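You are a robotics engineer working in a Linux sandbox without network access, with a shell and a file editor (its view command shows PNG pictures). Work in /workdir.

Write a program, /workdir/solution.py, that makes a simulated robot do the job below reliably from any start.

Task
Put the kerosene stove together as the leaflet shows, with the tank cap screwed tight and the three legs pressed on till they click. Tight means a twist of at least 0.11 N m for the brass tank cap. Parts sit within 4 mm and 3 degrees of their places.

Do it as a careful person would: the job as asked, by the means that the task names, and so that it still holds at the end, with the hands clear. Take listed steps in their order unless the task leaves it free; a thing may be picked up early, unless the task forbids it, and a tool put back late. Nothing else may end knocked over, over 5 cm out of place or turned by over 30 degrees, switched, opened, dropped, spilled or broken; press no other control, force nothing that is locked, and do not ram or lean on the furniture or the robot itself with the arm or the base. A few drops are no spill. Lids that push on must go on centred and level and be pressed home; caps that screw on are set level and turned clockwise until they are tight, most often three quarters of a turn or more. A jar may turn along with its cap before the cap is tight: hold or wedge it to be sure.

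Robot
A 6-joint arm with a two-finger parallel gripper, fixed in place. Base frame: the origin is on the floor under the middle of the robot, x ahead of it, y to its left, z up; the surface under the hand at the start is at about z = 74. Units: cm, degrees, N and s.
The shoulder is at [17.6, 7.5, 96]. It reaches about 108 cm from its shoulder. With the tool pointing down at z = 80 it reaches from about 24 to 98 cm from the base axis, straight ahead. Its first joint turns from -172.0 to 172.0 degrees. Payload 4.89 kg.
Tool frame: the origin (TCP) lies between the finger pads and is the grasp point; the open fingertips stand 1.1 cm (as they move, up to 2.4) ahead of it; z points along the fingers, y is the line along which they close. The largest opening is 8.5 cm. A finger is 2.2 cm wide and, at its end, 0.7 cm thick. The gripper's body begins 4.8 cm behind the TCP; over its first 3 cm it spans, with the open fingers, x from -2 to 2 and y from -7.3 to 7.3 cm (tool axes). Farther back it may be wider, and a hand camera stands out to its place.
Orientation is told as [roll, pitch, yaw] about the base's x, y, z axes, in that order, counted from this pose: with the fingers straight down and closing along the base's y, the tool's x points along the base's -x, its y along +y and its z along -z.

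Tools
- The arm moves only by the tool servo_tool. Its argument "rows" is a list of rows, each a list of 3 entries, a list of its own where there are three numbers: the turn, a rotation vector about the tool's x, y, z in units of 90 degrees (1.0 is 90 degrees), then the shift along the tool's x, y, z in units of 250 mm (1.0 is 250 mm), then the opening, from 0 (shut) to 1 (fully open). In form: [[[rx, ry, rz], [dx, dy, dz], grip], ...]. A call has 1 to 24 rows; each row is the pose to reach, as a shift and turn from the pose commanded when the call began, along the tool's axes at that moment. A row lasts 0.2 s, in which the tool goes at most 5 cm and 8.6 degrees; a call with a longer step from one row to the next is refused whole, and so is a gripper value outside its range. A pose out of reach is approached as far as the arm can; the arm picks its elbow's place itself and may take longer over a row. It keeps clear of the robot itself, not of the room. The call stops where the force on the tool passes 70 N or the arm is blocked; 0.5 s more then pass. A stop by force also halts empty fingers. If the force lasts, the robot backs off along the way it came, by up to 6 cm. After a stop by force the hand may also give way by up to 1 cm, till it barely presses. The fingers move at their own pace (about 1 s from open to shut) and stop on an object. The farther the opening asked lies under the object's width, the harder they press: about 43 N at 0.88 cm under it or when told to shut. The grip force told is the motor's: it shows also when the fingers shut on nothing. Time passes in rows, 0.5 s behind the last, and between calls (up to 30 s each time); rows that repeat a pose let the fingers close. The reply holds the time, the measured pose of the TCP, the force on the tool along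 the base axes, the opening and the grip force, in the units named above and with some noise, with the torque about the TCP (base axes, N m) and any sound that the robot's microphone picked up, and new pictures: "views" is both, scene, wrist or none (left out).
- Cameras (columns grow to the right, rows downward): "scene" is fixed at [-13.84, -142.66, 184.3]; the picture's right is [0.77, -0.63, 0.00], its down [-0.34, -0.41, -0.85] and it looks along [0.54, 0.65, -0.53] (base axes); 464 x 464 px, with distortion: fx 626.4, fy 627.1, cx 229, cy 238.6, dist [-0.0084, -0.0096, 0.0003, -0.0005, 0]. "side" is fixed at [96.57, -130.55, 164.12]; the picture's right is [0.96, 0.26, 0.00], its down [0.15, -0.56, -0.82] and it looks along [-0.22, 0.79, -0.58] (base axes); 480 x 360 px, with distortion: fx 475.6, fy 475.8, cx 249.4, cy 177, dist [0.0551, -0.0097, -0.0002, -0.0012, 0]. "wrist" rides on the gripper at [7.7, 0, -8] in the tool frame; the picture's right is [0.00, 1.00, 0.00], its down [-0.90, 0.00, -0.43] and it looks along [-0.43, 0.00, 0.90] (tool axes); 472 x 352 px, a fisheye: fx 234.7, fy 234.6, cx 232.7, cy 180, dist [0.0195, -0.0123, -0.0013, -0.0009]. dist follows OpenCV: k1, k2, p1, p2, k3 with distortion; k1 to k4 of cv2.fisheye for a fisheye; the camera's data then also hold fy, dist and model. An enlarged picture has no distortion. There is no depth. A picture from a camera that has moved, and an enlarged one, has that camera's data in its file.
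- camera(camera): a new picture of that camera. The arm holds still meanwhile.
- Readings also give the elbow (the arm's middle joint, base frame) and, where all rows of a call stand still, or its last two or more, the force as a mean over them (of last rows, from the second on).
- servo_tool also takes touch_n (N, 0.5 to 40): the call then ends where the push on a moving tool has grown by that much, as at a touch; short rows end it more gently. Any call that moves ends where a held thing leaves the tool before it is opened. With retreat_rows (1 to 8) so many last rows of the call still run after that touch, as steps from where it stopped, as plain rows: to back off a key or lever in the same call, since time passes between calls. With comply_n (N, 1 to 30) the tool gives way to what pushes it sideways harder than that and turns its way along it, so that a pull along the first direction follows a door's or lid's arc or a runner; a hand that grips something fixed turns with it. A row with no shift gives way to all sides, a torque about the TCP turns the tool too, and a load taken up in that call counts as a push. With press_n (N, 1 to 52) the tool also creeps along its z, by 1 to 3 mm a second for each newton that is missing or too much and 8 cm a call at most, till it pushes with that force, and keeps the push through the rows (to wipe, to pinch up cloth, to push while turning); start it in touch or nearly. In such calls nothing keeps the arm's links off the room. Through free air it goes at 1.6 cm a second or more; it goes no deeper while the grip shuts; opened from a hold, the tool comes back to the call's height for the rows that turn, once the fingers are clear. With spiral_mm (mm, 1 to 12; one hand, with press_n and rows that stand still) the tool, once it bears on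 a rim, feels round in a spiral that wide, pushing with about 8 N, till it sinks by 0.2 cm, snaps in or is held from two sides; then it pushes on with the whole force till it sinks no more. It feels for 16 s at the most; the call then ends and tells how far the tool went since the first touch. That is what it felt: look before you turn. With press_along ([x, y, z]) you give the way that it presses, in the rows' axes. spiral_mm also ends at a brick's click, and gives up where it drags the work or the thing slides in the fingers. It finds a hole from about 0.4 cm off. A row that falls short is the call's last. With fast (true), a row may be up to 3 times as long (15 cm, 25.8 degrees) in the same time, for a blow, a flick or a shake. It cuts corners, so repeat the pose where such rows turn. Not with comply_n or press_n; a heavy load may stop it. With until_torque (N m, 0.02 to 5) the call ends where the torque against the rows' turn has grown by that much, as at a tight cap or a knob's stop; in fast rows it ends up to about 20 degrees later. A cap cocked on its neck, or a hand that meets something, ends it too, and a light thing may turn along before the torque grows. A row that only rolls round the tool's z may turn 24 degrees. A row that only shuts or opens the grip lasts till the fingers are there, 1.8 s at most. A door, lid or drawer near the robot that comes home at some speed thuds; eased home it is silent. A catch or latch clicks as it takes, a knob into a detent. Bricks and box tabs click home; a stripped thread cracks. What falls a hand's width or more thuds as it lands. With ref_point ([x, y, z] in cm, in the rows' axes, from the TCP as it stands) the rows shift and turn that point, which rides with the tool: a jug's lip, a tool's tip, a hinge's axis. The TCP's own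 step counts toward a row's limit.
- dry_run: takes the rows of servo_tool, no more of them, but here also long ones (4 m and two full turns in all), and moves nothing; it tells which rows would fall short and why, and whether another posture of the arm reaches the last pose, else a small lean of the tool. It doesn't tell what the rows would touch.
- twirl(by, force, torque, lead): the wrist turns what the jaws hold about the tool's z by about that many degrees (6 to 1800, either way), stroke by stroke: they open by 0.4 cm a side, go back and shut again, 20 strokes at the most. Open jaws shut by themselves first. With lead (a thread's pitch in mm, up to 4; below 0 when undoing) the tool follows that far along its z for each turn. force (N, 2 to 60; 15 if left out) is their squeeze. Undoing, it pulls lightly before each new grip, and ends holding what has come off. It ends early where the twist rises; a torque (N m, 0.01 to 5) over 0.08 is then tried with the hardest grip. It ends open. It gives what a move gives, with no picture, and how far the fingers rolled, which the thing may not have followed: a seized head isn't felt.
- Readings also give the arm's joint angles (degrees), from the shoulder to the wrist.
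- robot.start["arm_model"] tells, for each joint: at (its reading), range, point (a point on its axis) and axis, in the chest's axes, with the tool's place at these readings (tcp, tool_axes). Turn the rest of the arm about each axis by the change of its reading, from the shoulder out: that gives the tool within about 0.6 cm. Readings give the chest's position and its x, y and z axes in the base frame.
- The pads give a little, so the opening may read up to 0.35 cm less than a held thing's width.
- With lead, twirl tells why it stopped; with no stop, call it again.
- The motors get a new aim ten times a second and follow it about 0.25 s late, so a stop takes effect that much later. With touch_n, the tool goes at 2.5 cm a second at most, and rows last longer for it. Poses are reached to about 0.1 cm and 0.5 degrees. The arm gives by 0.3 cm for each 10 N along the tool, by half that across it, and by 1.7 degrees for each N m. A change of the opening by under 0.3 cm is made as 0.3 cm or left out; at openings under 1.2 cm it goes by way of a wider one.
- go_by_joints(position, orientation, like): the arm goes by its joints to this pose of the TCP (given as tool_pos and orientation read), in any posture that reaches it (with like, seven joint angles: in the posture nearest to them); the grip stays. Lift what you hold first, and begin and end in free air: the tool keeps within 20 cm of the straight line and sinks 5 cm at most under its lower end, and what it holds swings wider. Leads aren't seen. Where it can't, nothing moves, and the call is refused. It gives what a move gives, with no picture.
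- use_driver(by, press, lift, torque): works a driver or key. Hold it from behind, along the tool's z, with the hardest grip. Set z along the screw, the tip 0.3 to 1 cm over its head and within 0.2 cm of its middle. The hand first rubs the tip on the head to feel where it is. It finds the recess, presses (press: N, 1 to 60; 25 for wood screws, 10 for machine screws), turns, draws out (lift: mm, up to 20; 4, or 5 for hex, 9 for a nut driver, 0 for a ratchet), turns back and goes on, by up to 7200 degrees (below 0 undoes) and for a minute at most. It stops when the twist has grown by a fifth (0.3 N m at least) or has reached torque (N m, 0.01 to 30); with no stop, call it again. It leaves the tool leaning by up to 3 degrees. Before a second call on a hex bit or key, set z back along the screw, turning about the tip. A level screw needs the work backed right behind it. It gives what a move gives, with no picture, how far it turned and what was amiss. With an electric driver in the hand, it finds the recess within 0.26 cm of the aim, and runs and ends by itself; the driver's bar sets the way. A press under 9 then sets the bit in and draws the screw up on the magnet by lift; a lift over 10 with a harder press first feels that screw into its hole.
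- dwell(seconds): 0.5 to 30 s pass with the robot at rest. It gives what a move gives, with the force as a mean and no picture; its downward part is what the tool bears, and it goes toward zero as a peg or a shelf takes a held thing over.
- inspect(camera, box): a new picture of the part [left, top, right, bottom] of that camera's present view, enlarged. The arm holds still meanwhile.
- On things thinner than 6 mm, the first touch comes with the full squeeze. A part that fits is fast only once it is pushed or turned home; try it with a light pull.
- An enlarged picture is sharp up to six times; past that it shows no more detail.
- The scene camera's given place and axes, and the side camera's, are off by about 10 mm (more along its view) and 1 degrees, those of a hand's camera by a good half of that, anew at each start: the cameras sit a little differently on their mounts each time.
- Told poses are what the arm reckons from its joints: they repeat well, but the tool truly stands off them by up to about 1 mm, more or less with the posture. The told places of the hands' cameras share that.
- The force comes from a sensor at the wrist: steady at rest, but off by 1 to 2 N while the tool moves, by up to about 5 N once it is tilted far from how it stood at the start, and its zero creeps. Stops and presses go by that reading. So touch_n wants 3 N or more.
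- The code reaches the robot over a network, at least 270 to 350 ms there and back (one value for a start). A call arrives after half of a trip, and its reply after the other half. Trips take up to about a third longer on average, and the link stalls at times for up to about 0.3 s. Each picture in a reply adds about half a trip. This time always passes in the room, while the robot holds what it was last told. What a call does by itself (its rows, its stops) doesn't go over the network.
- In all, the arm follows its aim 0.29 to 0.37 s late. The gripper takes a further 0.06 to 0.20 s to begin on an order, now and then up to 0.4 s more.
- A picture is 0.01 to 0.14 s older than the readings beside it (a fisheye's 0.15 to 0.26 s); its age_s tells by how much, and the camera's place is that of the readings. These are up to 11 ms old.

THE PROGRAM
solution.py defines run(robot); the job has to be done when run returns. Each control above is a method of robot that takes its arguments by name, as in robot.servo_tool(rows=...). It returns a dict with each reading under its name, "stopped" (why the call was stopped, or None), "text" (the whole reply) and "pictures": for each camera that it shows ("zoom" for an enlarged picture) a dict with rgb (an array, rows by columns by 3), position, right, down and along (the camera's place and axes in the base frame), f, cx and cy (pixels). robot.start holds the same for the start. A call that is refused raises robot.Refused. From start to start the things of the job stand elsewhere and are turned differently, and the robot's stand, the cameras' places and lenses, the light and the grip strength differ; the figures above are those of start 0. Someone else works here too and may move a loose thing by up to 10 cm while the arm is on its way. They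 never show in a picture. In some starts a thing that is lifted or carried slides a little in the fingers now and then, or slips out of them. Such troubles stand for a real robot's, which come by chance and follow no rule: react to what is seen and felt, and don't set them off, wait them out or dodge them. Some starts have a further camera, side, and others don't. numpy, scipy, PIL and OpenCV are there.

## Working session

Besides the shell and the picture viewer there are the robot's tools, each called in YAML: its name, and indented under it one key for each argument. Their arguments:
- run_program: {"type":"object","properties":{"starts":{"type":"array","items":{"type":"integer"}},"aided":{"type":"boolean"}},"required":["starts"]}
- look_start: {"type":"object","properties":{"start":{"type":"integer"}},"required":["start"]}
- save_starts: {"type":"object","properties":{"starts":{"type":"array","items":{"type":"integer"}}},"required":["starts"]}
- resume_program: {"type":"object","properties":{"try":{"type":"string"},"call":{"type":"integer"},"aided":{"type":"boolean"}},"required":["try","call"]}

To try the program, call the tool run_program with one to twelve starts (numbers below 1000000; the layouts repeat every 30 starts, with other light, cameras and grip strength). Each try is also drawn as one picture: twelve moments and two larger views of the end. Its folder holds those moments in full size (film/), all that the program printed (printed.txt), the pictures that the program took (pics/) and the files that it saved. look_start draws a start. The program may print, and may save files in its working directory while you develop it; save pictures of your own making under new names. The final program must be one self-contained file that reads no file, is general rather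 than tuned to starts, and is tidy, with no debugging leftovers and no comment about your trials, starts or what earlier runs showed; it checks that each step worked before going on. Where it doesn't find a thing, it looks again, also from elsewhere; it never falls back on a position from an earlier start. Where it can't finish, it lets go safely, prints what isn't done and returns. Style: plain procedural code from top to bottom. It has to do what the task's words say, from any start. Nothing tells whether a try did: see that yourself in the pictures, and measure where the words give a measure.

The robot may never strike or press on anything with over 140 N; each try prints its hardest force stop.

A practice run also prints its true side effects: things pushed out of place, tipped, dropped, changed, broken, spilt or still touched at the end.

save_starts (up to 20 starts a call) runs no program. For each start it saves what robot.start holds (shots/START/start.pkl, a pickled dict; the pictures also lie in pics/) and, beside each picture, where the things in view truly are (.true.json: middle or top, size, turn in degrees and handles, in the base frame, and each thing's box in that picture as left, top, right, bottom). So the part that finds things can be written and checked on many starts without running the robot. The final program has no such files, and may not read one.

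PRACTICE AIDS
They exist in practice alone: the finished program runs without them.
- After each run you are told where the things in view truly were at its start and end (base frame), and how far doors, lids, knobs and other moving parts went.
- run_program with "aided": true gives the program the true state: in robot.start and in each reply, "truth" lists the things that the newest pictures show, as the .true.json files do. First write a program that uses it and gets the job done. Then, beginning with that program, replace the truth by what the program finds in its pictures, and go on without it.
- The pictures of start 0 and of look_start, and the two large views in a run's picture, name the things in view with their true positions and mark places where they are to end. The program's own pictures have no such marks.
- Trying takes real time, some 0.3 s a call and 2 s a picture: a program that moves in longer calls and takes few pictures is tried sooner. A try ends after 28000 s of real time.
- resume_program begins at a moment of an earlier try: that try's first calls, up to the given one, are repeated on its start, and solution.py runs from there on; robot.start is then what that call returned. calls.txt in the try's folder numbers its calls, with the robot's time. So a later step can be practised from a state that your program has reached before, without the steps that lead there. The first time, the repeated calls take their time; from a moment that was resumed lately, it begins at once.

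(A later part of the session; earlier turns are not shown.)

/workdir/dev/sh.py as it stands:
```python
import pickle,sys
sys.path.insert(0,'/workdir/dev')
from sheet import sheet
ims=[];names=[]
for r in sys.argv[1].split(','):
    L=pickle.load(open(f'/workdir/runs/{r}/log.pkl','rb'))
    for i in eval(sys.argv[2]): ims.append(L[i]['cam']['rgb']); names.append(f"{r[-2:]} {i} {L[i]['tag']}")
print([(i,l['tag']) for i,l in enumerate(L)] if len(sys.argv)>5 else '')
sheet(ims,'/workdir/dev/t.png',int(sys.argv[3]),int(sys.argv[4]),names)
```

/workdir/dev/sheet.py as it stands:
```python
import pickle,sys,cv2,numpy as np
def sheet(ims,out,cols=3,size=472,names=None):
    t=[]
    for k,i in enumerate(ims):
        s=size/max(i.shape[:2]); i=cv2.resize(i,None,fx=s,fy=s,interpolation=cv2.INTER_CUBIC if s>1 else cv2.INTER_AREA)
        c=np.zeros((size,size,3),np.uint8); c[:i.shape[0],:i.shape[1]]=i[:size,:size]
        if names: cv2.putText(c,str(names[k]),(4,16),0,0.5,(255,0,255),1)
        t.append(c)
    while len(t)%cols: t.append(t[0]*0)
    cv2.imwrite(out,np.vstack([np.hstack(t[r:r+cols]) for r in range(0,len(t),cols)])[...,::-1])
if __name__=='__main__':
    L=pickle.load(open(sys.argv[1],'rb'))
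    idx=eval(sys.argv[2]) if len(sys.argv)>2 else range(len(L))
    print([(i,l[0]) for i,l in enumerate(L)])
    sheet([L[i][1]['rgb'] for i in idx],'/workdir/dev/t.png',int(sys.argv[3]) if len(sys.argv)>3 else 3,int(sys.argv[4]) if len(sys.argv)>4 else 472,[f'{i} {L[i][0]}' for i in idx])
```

View /workdir/dev/t.png

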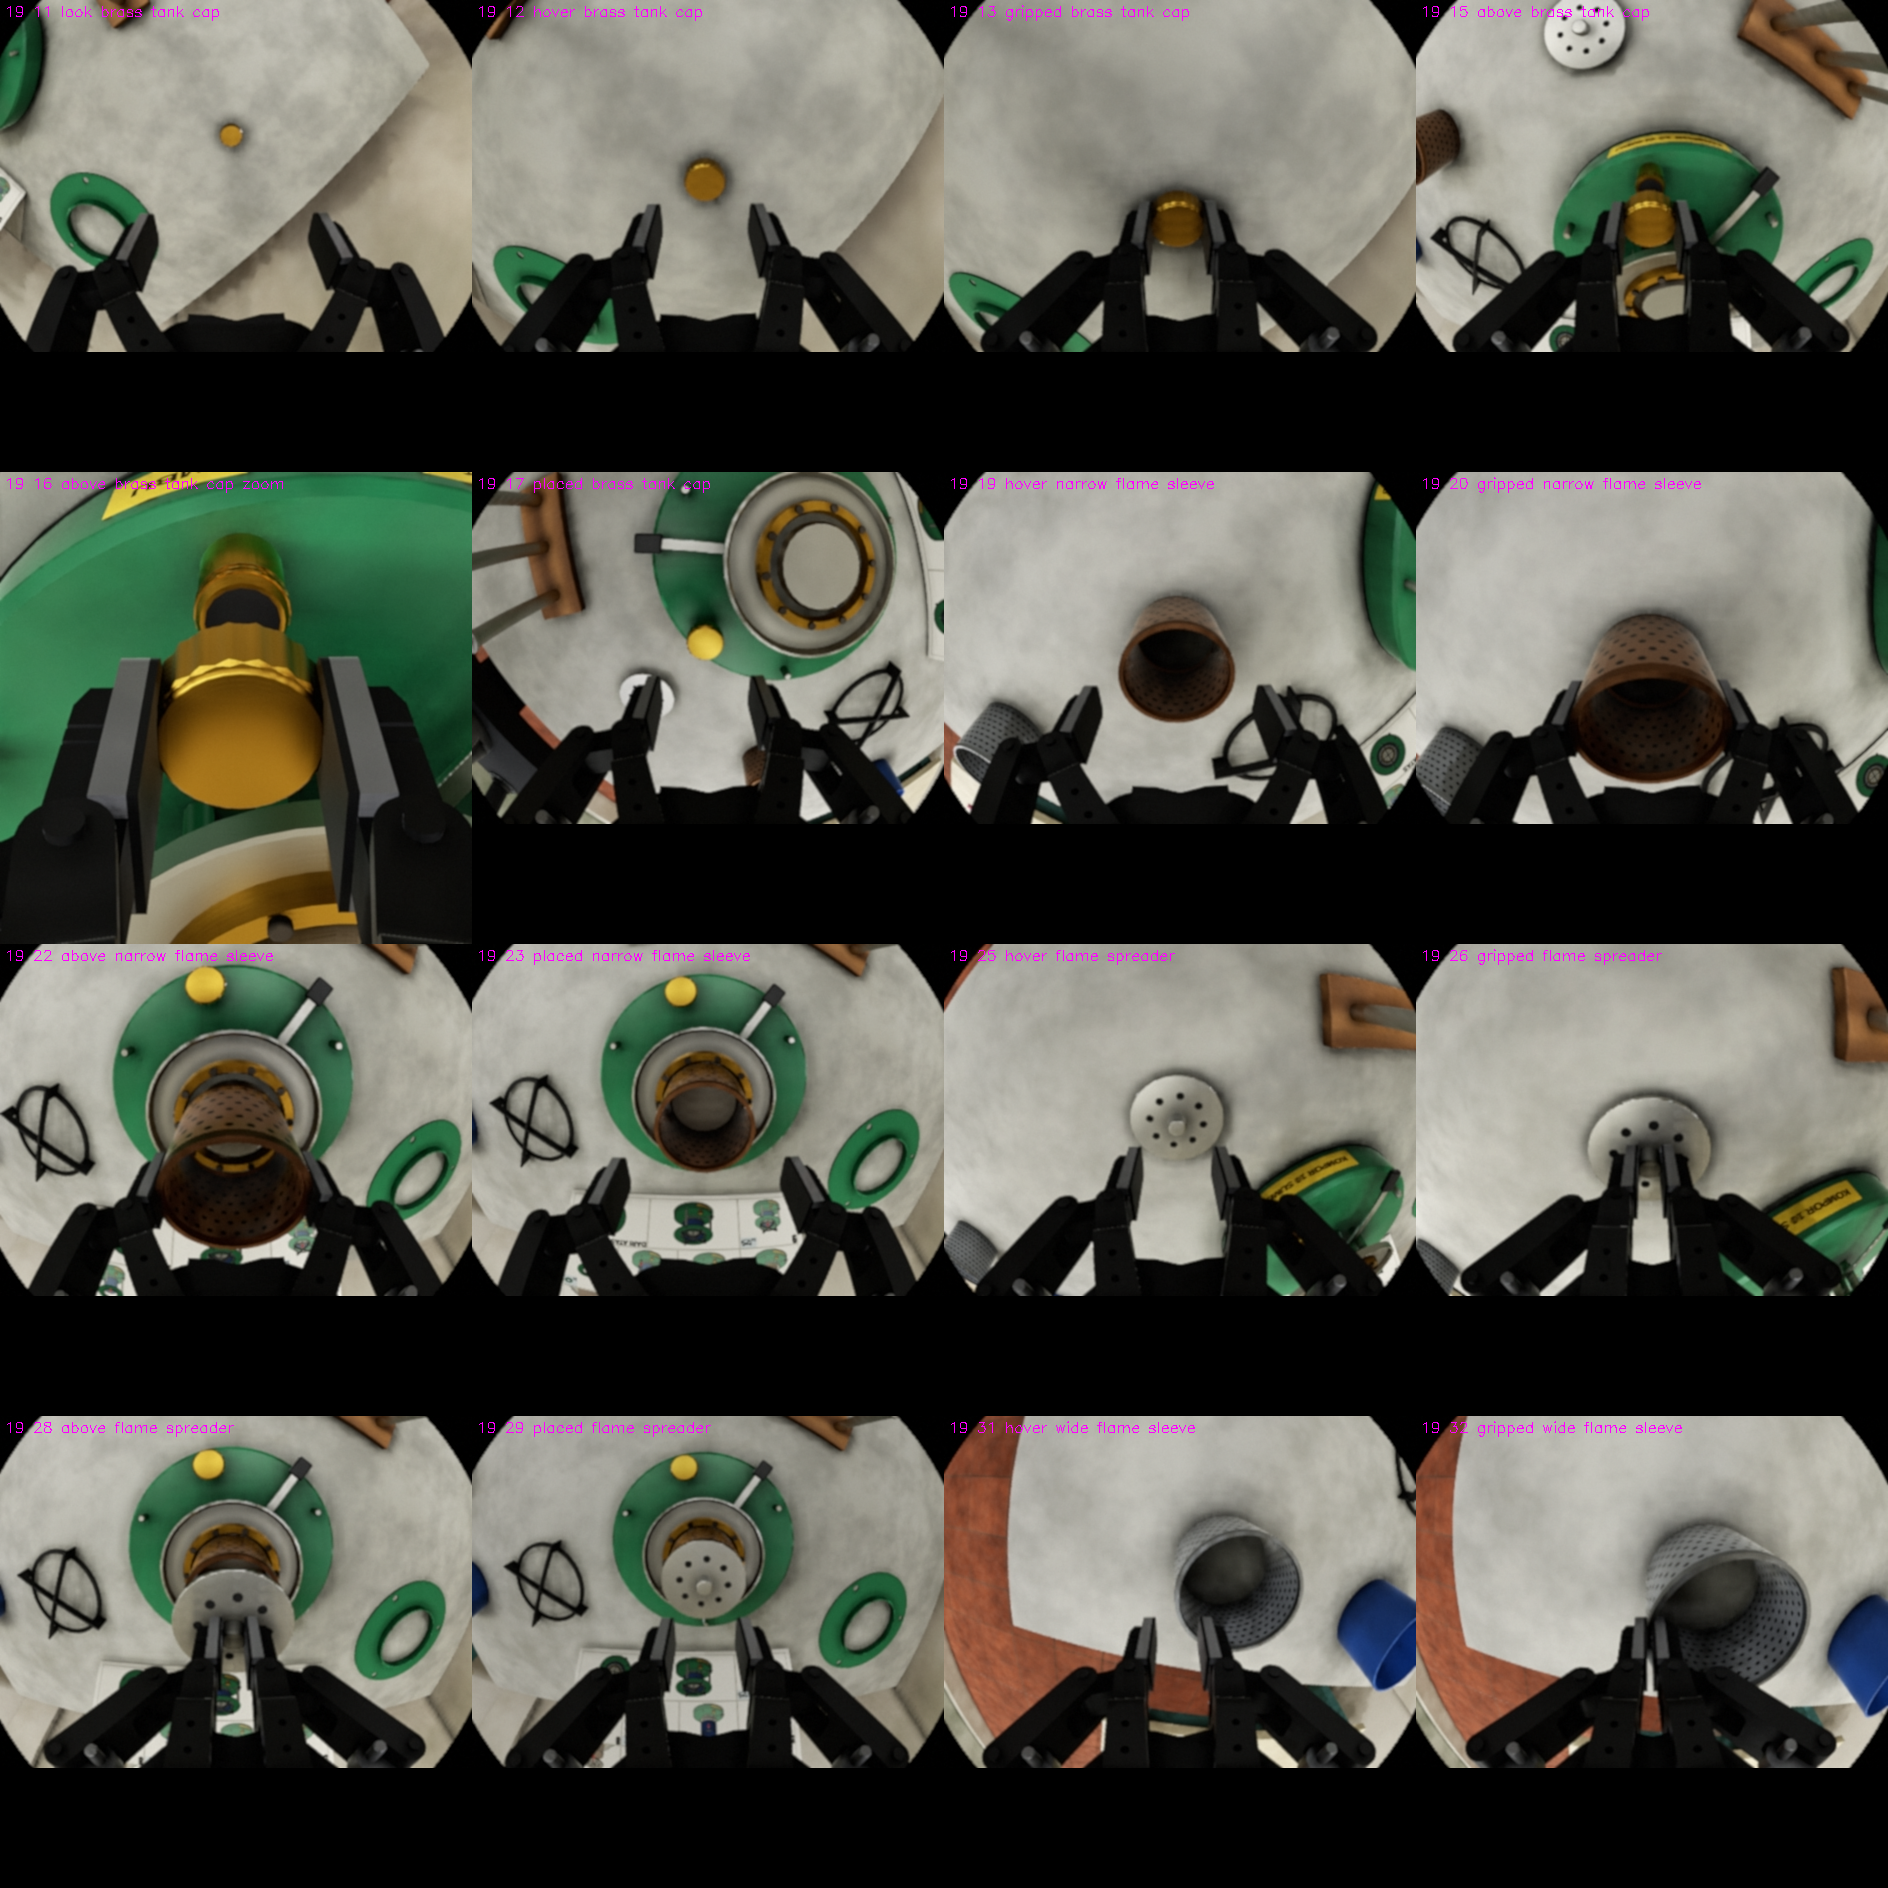

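```bash
cd /workdir; python3 dev/sh.py 018_start8 "[24,25,34,35,37,40,41,42,43,44,45,46,47,48,51,52]" 4 472
```

```text
(no output)
```

View /workdir/dev/t.png

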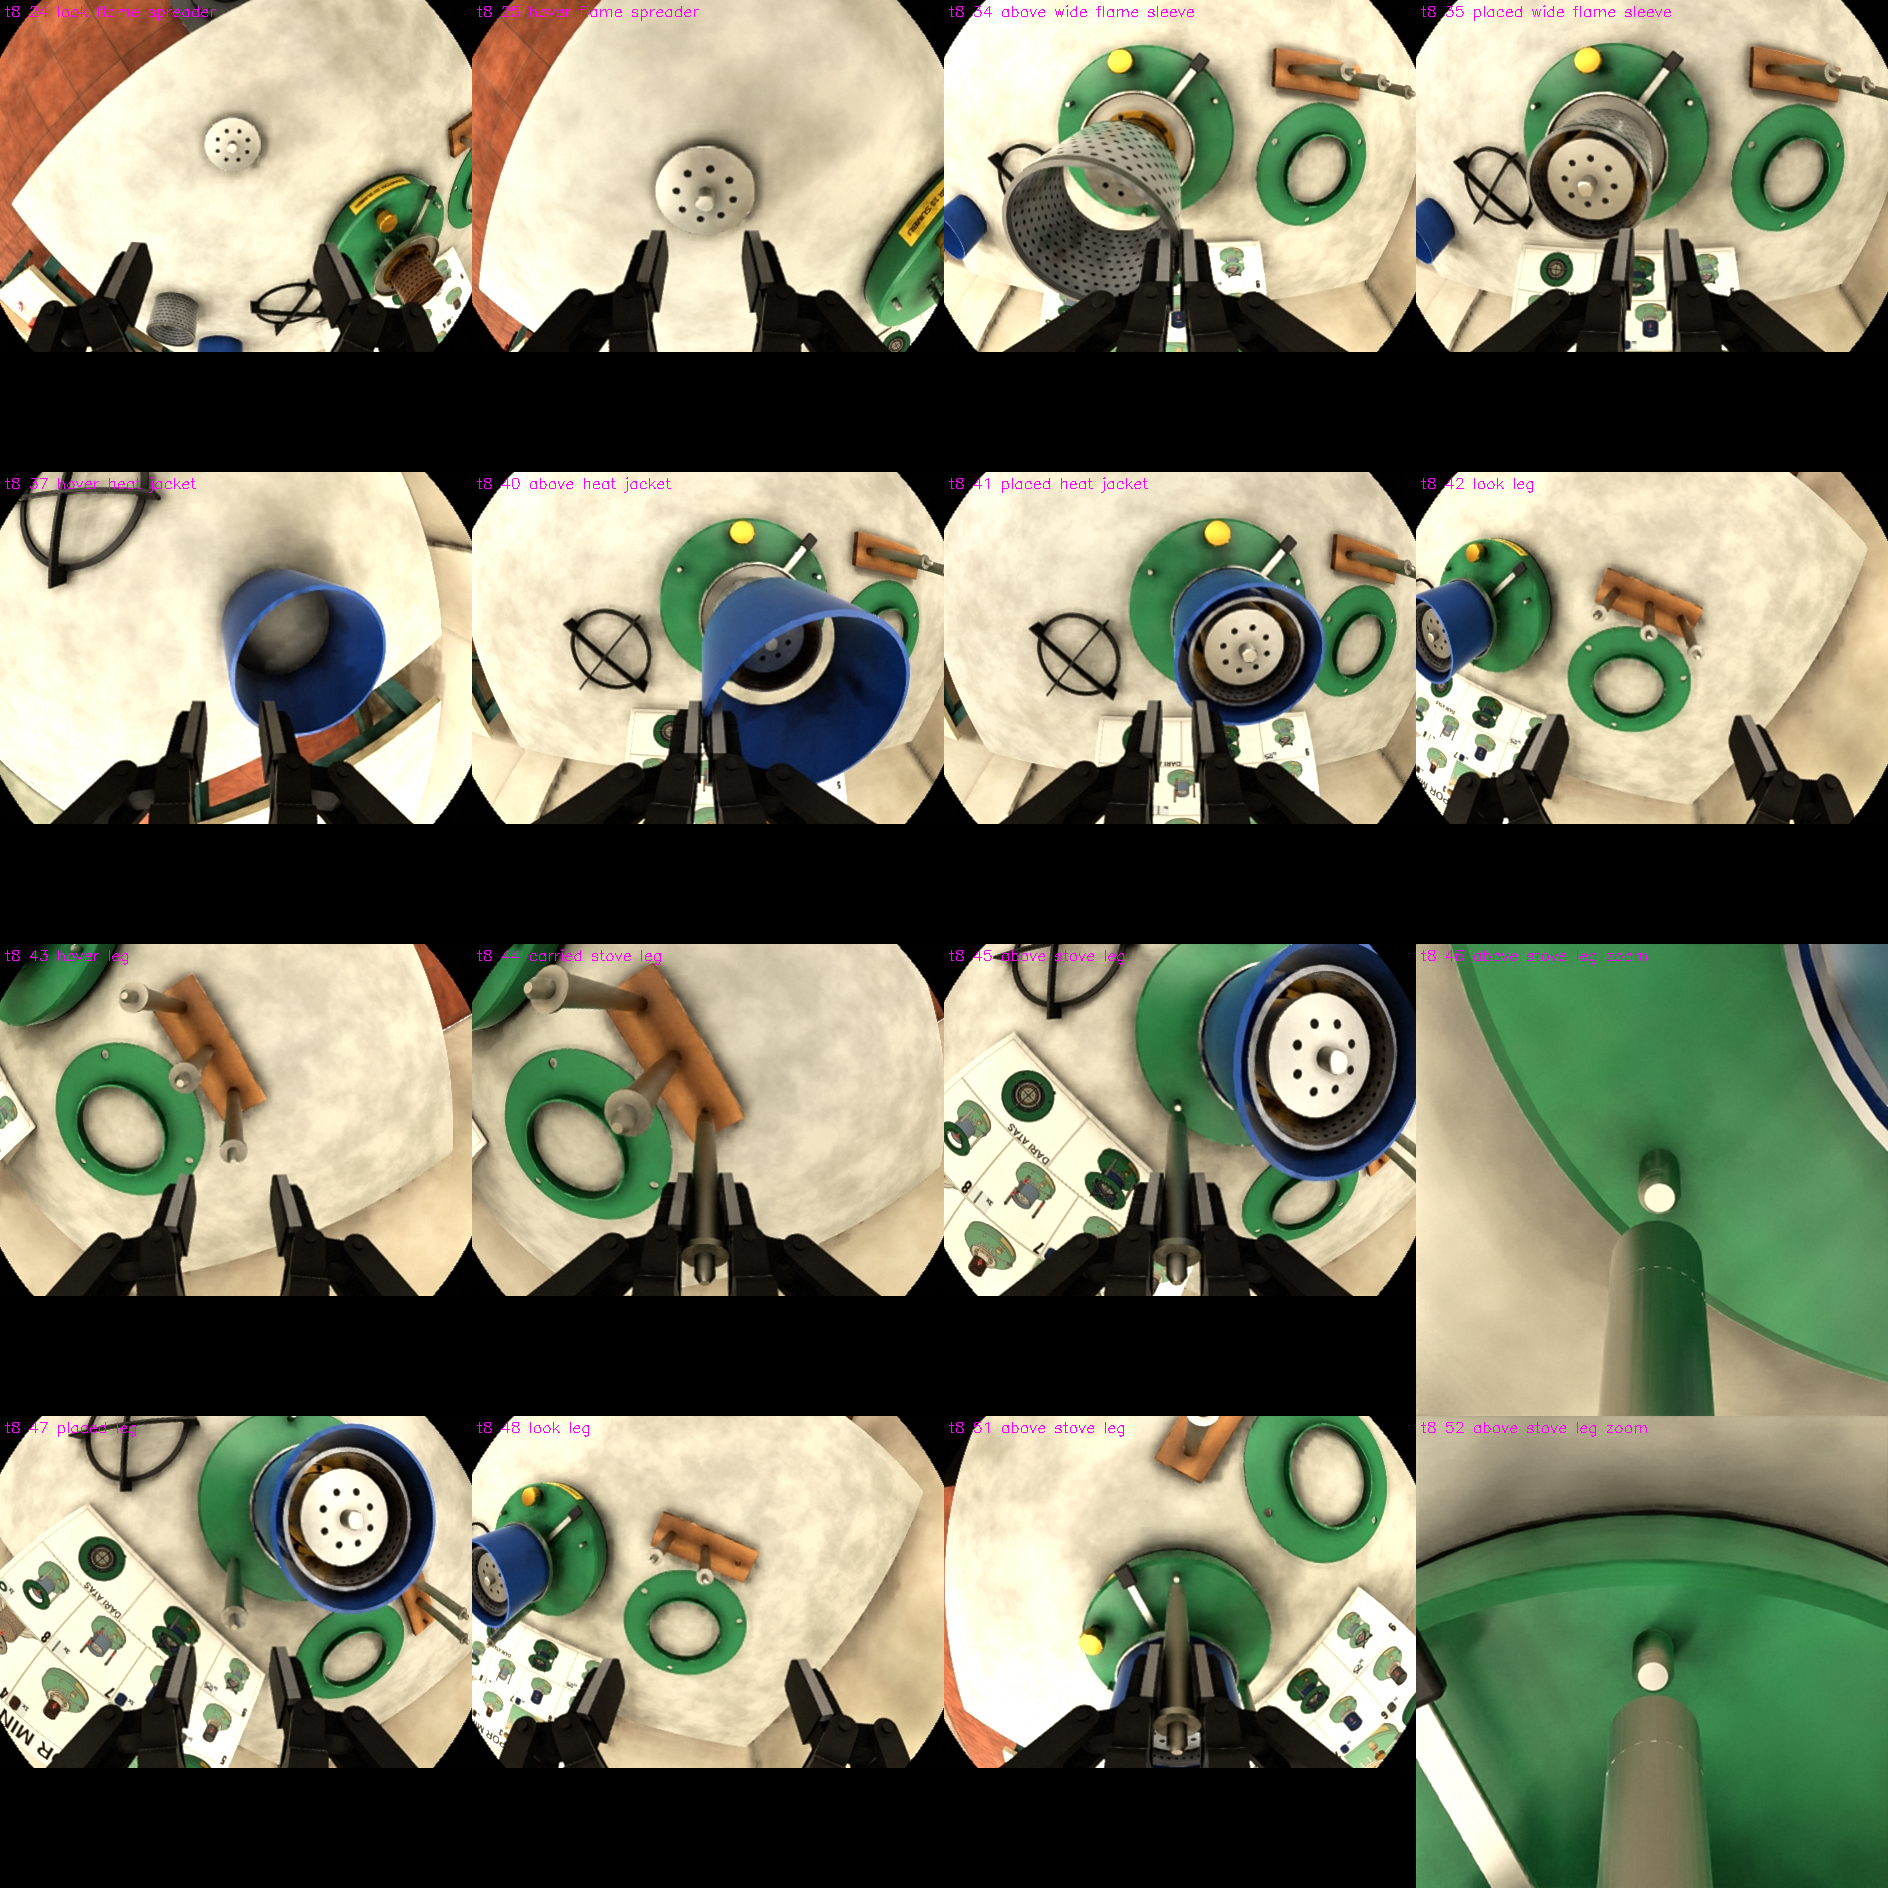

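```bash
cd /workdir; ls; ls dev; cat dev/a1.py
```

```text
dev
pics
runs
shots
solution.py
start0
a1.py
all_scene.png
all_side.png
all_wrist.png
an.py
e1.py
e10.py
e11.py
e2.py
e3.py
e4.py
e5.py
e6.py
e7.py
e8.py
e9.py
he25.npy
he25b.npy
lay.py
lib0.py
lib1.py
m1.py
m2.py
m3.py
m4.py
m5.py
sh.py
sheet.py
summ.py
summ.txt
summ2.py
t.png
t1.png
t2.png
import numpy as np, pickle
from types import SimpleNamespace as NS
from scipy.spatial.transform import Rotation
np.set_printoptions(suppress=True,legacy='1.25',precision=2)
DOWN=np.diag([-1.,1,-1]); UP=np.array([0,0,1.]); TIP=2.43
LOG=[]
def rot(v): return Rotation.from_rotvec(v,degrees=True).as_matrix()
def rotvec(m): return Rotation.from_matrix(m).as_rotvec(degrees=True)
def spin(a): return rot([0,0,a])
def heading(a): return spin(a)[:,0]
def wrap(a,p=360): return (a+p/2)%p-p/2
def bearing(p): return np.degrees(np.arctan2(p[1],p[0]-6))
def lean_of(up):
    k=np.cross(UP,up); s=np.linalg.norm(k)
    return k*np.degrees(np.arctan2(s,up[2]))/max(s,1e-9)
def axes_at(yaw,lean=(0,0,0)): return rot(lean)@spin(yaw)@DOWN
def yaw_lean(p,axes):
    lean=lean_of(-axes[:,2]); f=rot(-lean)@axes@DOWN; mid=bearing(p)-12
    return np.r_[mid+wrap(np.degrees(np.arctan2(f[1,0],f[0,0]))-mid),lean]
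def stretch(p,axes):
    z=axes[:,2]; W=p-24.2*z-[6,0,96]; a=np.arctan2(W[1],W[0])-np.arcsin(13.4/np.hypot(*W[:2]))
    n=np.array([-np.sin(a),np.cos(a),0]); k=np.cross(n,z); k/=np.linalg.norm(k)
    return np.linalg.norm(W-13.4*n+10*k)
A=NS()
def note(r):
    A.r=r; A.pos=np.array(r['tool_pos'],float); A.axes=Rotation.from_euler('xyz',r['orientation'],degrees=True).as_matrix()@DOWN
    if r.get('heard'): print('   heard',r['heard'],r['time'])
    return r
def sync(): A.aim,A.aim_axes=A.pos.copy(),A.axes.copy()
def brief(tag):
    r=A.r; print(f"{tag}: t={r['time']} p={r['tool_pos']} o={r['orientation']} F={r['contact_force']} w={r['opening']} g={r['finger_force']} {str(r['stopped'])[:100]}")
def move(pos=None,axes=None,opening=None,step=4.5,turn=7.5,hold=0,tag=None,**opt):
    pos=A.aim if pos is None else np.array(pos,float); axes=A.aim_axes if axes is None else axes
    if opening is not None: A.opening=opening
    p0,a0,a1=A.aim.copy(),yaw_lean(A.aim,A.aim_axes),yaw_lean(pos,axes)
    n=int(max(1,np.ceil(np.linalg.norm(pos-p0)/step),np.ceil((abs(a1[0]-a0[0])+np.linalg.norm((a1-a0)[1:]))/turn)))
    path=[(p0+(pos-p0)*k/n,axes_at(*(lambda a:(a[0],a[1:]))(a0+(a1-a0)*k/n))) for k in range(1,n+1)]
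    path+=path[-1:]*hold; per=int(min(22,170//turn))
    for k in range(0,len(path),per):
        part=path[k:k+per]
        rows=[[list(rotvec(A.aim_axes.T@R)/90),list(A.aim_axes.T@(p-A.aim)/25),A.opening/8.5] for p,R in part]
        r=note(A.robot.servo_tool(rows=rows,**opt))
        A.aim,A.aim_axes=part[-1][0].copy(),part[-1][1]
        if r['stopped'] or 'press_n' in opt: A.aim=A.aim+A.axes[:,2]*((A.pos-A.aim)@A.axes[:,2])
        if np.linalg.norm(A.pos-A.aim)>0.3 or np.linalg.norm(rotvec(A.axes.T@A.aim_axes))>1.5 or 'spiral_mm' in opt: sync()
        if r['stopped']: break
    if np.linalg.norm(pos-p0)>8 and not r['stopped']:
        A.aim=A.aim+0.3*(A.pos-A.aim); A.aim_axes=A.aim_axes@rot(0.3*rotvec(A.aim_axes.T@A.axes))
    if tag or r['stopped'] or any('reach' in k for k in r): brief(tag or 'move')
    return r
def up(z,**kw): return move(np.r_[A.aim[:2],z],**kw)
def travel(pos,axes,z,opening=None):
    st=2.5 if A.held else 4.5
    if A.aim[2]<z-0.1:
        r=up(z,step=st)
        if r['stopped']: return r
    r=move(np.r_[pos[:2],max(z,pos[2])],axes,opening,step=st)
    if pos[2]<z-0.1 and not r['stopped']: r=move(pos,step=st)
    return r
def grip(w,tag=None): return move(opening=w,hold=1,tag=tag)
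TR={}
def keep(truth):
    seen={}
    for t in truth: seen.setdefault(t['name'],[]).append(t)
    for n,ts in seen.items():
        for t in ts:
            old=TR.setdefault(n,[])
            if n=='stove leg':
                if len(old)<3 and all(np.hypot(*(np.array(o['centre'])-t['centre'])[:2])>3 for o in old): old.append(t)
            else:
                if old and n!=A.held and np.hypot(*(np.array(old[0]['centre'])-t['centre'])[:2])>1: print('   CHANGED',A.r['time'],n,old[0]['centre'],'->',t['centre'],t['tilt'],'tcp',A.pos)
                TR[n]=[t]
    A.truth=truth
def pic(tag,cam='wrist'):
    r=A.robot.camera(camera=cam); c=r['pictures'][cam]; keep(r['truth'])
    if cam=='wrist': A.pic=c; LOG.append(dict(tag=tag,cam=c,pos=A.pos,axes=A.axes,opening=A.r['opening'],truth=r['truth'],time=A.r['time'],held=A.held))
def project(c,P):
    q=(np.atleast_2d(P)-c['position'])@np.array([c['right'],c['down'],c['along']]).T
    r=np.hypot(q[:,0],q[:,1])+1e-9; t=np.arctan2(r,q[:,2]); k=c['dist']
    td=t*(1+k[0]*t**2+k[1]*t**4+k[2]*t**6+k[3]*t**8); x=q[:,0]/r*td; y=q[:,1]/r*td
    return np.c_[x*c['f']+c['cx'],y*c.get('fy',c['f'])+c['cy']]
def zoom(tag,P,rad):
    c=A.pic; u=project(c,P)[0]; h=rad*c['f']/np.linalg.norm(np.array(P)-c['position']); H,W=c['rgb'].shape[:2]
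    r=A.robot.inspect(camera='wrist',box=[int(max(0,u[0]-h)),int(max(0,u[1]-h)),int(min(W,u[0]+h)),int(min(H,u[1]+h))])
    LOG.append(dict(LOG[-1],tag=tag+' zoom',cam=r['pictures']['zoom']))
def T(n): return TR[n][0]
def foot(n): return np.r_[T(n)['centre'][:2],T(n)['foot_top_z'][0]]
def show(n):
    for t in A.truth:
        if t['name']==n and (n!='stove leg' or np.hypot(*(A.pos-t['centre'])[:2])<4): print('      ',n,t['centre'],'rel',A.axes.T@(t['centre']-A.pos),'yaw',t['yaw'],'tilt',t['tilt'],t['foot_top_z'])
def view_pose(P,yaw,dist,pitch=0):
    R=axes_at(yaw,heading(yaw+90)*pitch); return np.array(P)-R@(np.array([-0.26,0,0.966])*dist+[7.7,0,-8]),R
def hand_balls(w):
    b=[(0,s*(w/2+y),z,r) for s in (-1,1) for y,z,r in ((0.2,1.6,0.9),(0.4,0,1.1),(1.5,-3,1.8),(3.8-w/4,-6,2))]
    return np.array(b+[(0,0,-8,4),(0,0,-13,4.5),(0,0,-18,4.5),(8.7,0,-9.5,2.6),(-5.5,0,-12,3)])
def clearance(p,R,w,skip):
    b=hand_balls(w); P=p+b[:,:3]@R.T; d=9
    for n,ts in TR.items():
        if n in (skip,'stove leaflet','peg board'): continue
        for t in ts:
            if t is skip: continue
            cyl=[(12.5,79),(6.8,84.4)] if n=='stove tank' else [(t['size'][0]/2,t['foot_top_z'][1])]
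            for r,top in cyl:
                d=min(d,(np.hypot(np.maximum(np.hypot(*(P[:,:2]-t['centre'][:2]).T)-r,0),np.maximum(P[:,2]-top,0))-b[:,3]).min())
    return d
def best(cands,w,skip):
    def cost(c):
        a=yaw_lean(*c); rel=abs(a[0]-bearing(c[0])+12)
        return -40*min(clearance(*c,w,skip),3)+0.3*rel+3*np.linalg.norm(a[1:])+(1000 if rel>150 else 0)+100*max(0,stretch(c[0]+[0,0,5],c[1])-80.3)
    return min(cands,key=cost)
PARTS={'brass tank cap':(0,2.6,5,2.88),'narrow flame sleeve':(0,4.6,8.5,7.2),'flame spreader':(0,3.43,4,1.34),'wide flame sleeve':(4.94,9.33,2.4,0.35),'heat jacket':(6.14,10.83,2.4,0.3),'stove top ring':(6.8,3.2,1.8,0.35),'pan support':(0,2.9,4.5,2.69)}
def grasp(n):
    r,h,w,_=PARTS[n]; c=foot(n); c[2]=74; C=[]
    if n=='pan support': C=[(c+h*UP,axes_at(T(n)['yaw']+45+90*k)) for k in range(4)]
    elif n=='stove top ring':
        for k in range(3):
            for s in (-1,1):
                a=T(n)['yaw']+90+120*k+5*s; C.append((c+h*UP+r*heading(a),axes_at(a+90*s)))
    else:
        for yaw in range(-180,180,15):
            for s in (-1,1): C.append((c+h*UP+s*r*heading(yaw+90),axes_at(yaw)))
        if r:
            az=bearing(c); rim=c+(h-TIP+1.4)*UP-r*heading(az)
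            for th in range(4,64,2):
                for s in (-1,1):
                    R=axes_at(az+90*s,-th*heading(az+90)); C.append((rim-R[:,2]*(TIP-1.4-0.6*np.sin(np.radians(th))),R))
    return best(C,w,n)
def safe_z(extra=()):
    return max(t['foot_top_z'][1] for n,ts in TR.items() if n not in ('stove leaflet',A.held) for t in ts)+2
def look_at(P,tag):
    az=bearing(P)
    for pitch in range(0,-50,-5):
        p,R=view_pose(P,az,32,pitch); p[2]=max(p[2],safe_z()+3)
        if stretch(p,R)<79: break
    travel(p,R,safe_z()+3,8.5); pic(tag)
def pick(n):
    for attempt in range(3):
        look_at(foot(n),'look '+n)
        p,R=grasp(n); th=np.linalg.norm(lean_of(-R[:,2])); w=PARTS[n][2]+4*np.tan(np.radians(th))
        print('pick',n,p,yaw_lean(p,R),'clear',round(clearance(p,R,w,n),1))
        c0=foot(n); q=p-5*R[:,2]; z=safe_z()+3
        travel(q-R[:,2]*max(0,(z-q[2]))*(th>0),R,z,w); move(q); pic('hover '+n)
        if np.linalg.norm(foot(n)-c0)>0.5: continue
        move(p,step=0.5,touch_n=5,tag='at'); grip(0,'grip'); pic('gripped '+n); show(n)
        if A.r['opening']<0.15: grip(w); move(q); continue
        A.held=n; move(A.aim+3*UP,step=1.5,tag='lift')
        if th>0: move(A.aim-heading(bearing(p))*18+4*UP,axes_at(yaw_lean(p,R)[0]),tag='in')
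        return True
def tank_frame(): return np.r_[T('stove tank')['centre'][:2],74],T('stove tank')['yaw']+90
def lost(n):
    brief('LOST '+n); pic('lost '+n); A.held=None; up(104,opening=8.5); pic('lost '+n); pic('s','scene'); print('   now',[ (t['centre'],t['tilt'],t['foot_top_z']) for t in A.truth if t['name']==n])
    if n!='stove leg':
        for e in (0,60):
            P=np.array(T(n)['centre']); travel(*view_pose(P,bearing(P)+e,34,10),100); pic('fallen '+n); zoom('fallen '+n,P,9)
    return False
def held_foot(n):
    t=min([t for t in A.truth if t['name']==n] or [T(n)],key=lambda t:np.linalg.norm(A.pos-t['centre']))
    return np.r_[t['centre'][:2],t['centre'][2]-t['size'][2]/2],t
def put(n,rel,seat,yaw,lead,lean=(0,0,0),offset=None):
    "rel: place in tank frame; seat: foot z"
    if A.r['opening']<0.15: return lost(n)
    pic('carried '+n); show(n); f,t=held_foot(n); off=A.axes.T@(f-A.pos); drop=-(A.axes@off)[2]
    c,ty=tank_frame(); R=axes_at(yaw,lean); goal=c+spin(ty)@rel; goal[2]=seat+lead
    travel(goal-R@off,R,max(safe_z()+drop,seat+lead+drop))
    for k in range(3):
        if A.r['opening']<0.15: return lost(n)
        pic('above '+n); show(n); f,t=held_foot(n)
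        if k==0 and n in ('brass tank cap','stove leg'): zoom('above '+n,f-UP*1,4)
        if A.r['opening']<0.15 or np.linalg.norm(f-A.pos)>20: return lost(n)
        c,ty=tank_frame(); goal=c+spin(ty)@rel; d=np.r_[(goal-f)[:2],0]; z=A.aim[2]+seat-f[2]
        move(A.aim+d); up(z+1.7); up(z-0.7,step=0.2,touch_n=3.5,tag=f'touch expect {z:.2f}')
        if A.r['opening']<0.15: return lost(n)
        if A.pos[2]<z+0.45: return True
        if n in ('brass tank cap','stove leg'):
            move(hold=3,press_n=6,spiral_mm=3,tag='spiral')
            if A.pos[2]<z+0.45: return True
        up(z+lead)
    return True
def release(n,w):
    grip(w); A.held=None; up(A.aim[2]+7); pic('placed '+n); show(n)
def main(robot):
    A.robot=robot; A.opening=8.5; A.held=None; note(robot.start); sync(); keep(robot.start['truth'])
    for x,y in ((48,-36),(72,-38),(76,0),(72,36),(48,34),(48,0)):
        travel([x,y,112],axes_at(bearing([x,y])*0.5),108); pic('survey')
    c,ty=tank_frame()
    for yaw,dist,pitch in ((0,34,0),(70,24,10),(0,21,-8),(-70,24,10),(-130,30,20)):
        p,R=view_pose(c+9*UP,yaw,dist,pitch); p[2]=max(p[2],94); travel(p,R,96); pic('calib')
    n='brass tank cap'
    for attempt in range(3):
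        if not pick(n): return
        if put(n,10.4*heading(190),80.85,0,3.5): break
        if T(n)['tilt']>10 or foot(n)[2]>75: break
    if A.held:
      move(axes=axes_at(-120),turn=15,press_n=4,until_torque=0.2,tag='turn')
      for k in range(5):
        r=note(robot.twirl(by=400,force=30,torque=0.2,lead=2)); brief('twirl'); sync()
        if r['stopped']: break
      A.opening=r['opening']; release(n,5)
    for n,seat,w,lead in (('narrow flame sleeve',83.4,8.5,3),('flame spreader',89.4,3.5,3),('wide flame sleeve',83.4,1.6,9),('heat jacket',83.4,1.6,9)):
        for attempt in range(3):
            if not pick(n): return
            if put(n,np.zeros(3),seat,0,lead): break
            if T(n)['tilt']>10 or foot(n)[2]>75: break
        if A.held: release(n,w)
    n='stove leg'
    for a,yaw in ((0,50),(120,-60),(240,60)):
        b=foot('peg board'); look_at(b+8*UP,'look leg'); b=foot('peg board')
        legs=[t for t in A.truth if t['name']==n and np.hypot(*(b-t['centre'])[:2])<7]
        if not legs: return
        t=legs[0]; TR[n]=[u for u in A.truth if u['name']==n]; p=np.r_[t['centre'][:2],86.5]
        p,R=best([(p,axes_at(T('peg board')['yaw']+90*s)) for s in (-1,1)]+[(p,axes_at(T('peg board')['yaw']+90*s+e)) for s in (-1,1) for e in (-30,30,-60,60)],4,t)
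        travel(p+8*UP,R,98,4); pic('hover leg'); move(p,step=0.5,touch_n=5,tag='at'); grip(0,'grip'); A.held=n; up(89,step=0.5); TR[n].remove(t)
        if not put(n,10.8*heading(a),79.1,yaw+tank_frame()[1],4.5): continue
        for f in (12,22,32,44):
            r=move(hold=4,press_n=f,tag=f'press{f}')
            if r.get('heard'): break
        grip(4); A.held=None; up(100); pic('placed leg'); show(n); TR[n]=[u for u in A.truth if u['name']==n]
    c,ty=tank_frame()
    for yaw in (0,60):
        travel(*view_pose(c+18*UP,yaw,26,15),100,8.5); pic('pins')
    n='stove top ring'
    for attempt in range(3):
        if not pick(n): return
        pic('lifted ring'); y0=yaw_lean(A.pos,A.axes)[0]; yaw=wrap(y0+tank_frame()[1]-T(n)['yaw']-90,120)
        side=np.sign((A.axes.T@(foot(n)-A.pos))[1])
        if put(n,np.zeros(3),92.3,yaw,2.5,heading(yaw)*1.5*side): break
        if T(n)['tilt']>10: return
    up(A.aim[2]+0.15); release(n,1.4)
    n='pan support'
    for attempt in range(3):
        if not pick(n): return
        if put(n,np.zeros(3),92.5,tank_frame()[1]+45,2.5): break
        if T(n)['tilt']>10: return
    release(n,4); travel(*view_pose(c+20*UP,0,28,15),104,8.5); pic('done')
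    print('DONE')
def run(robot):
    try: main(robot)
    finally: pickle.dump(LOG,open('log.pkl','wb'))
```

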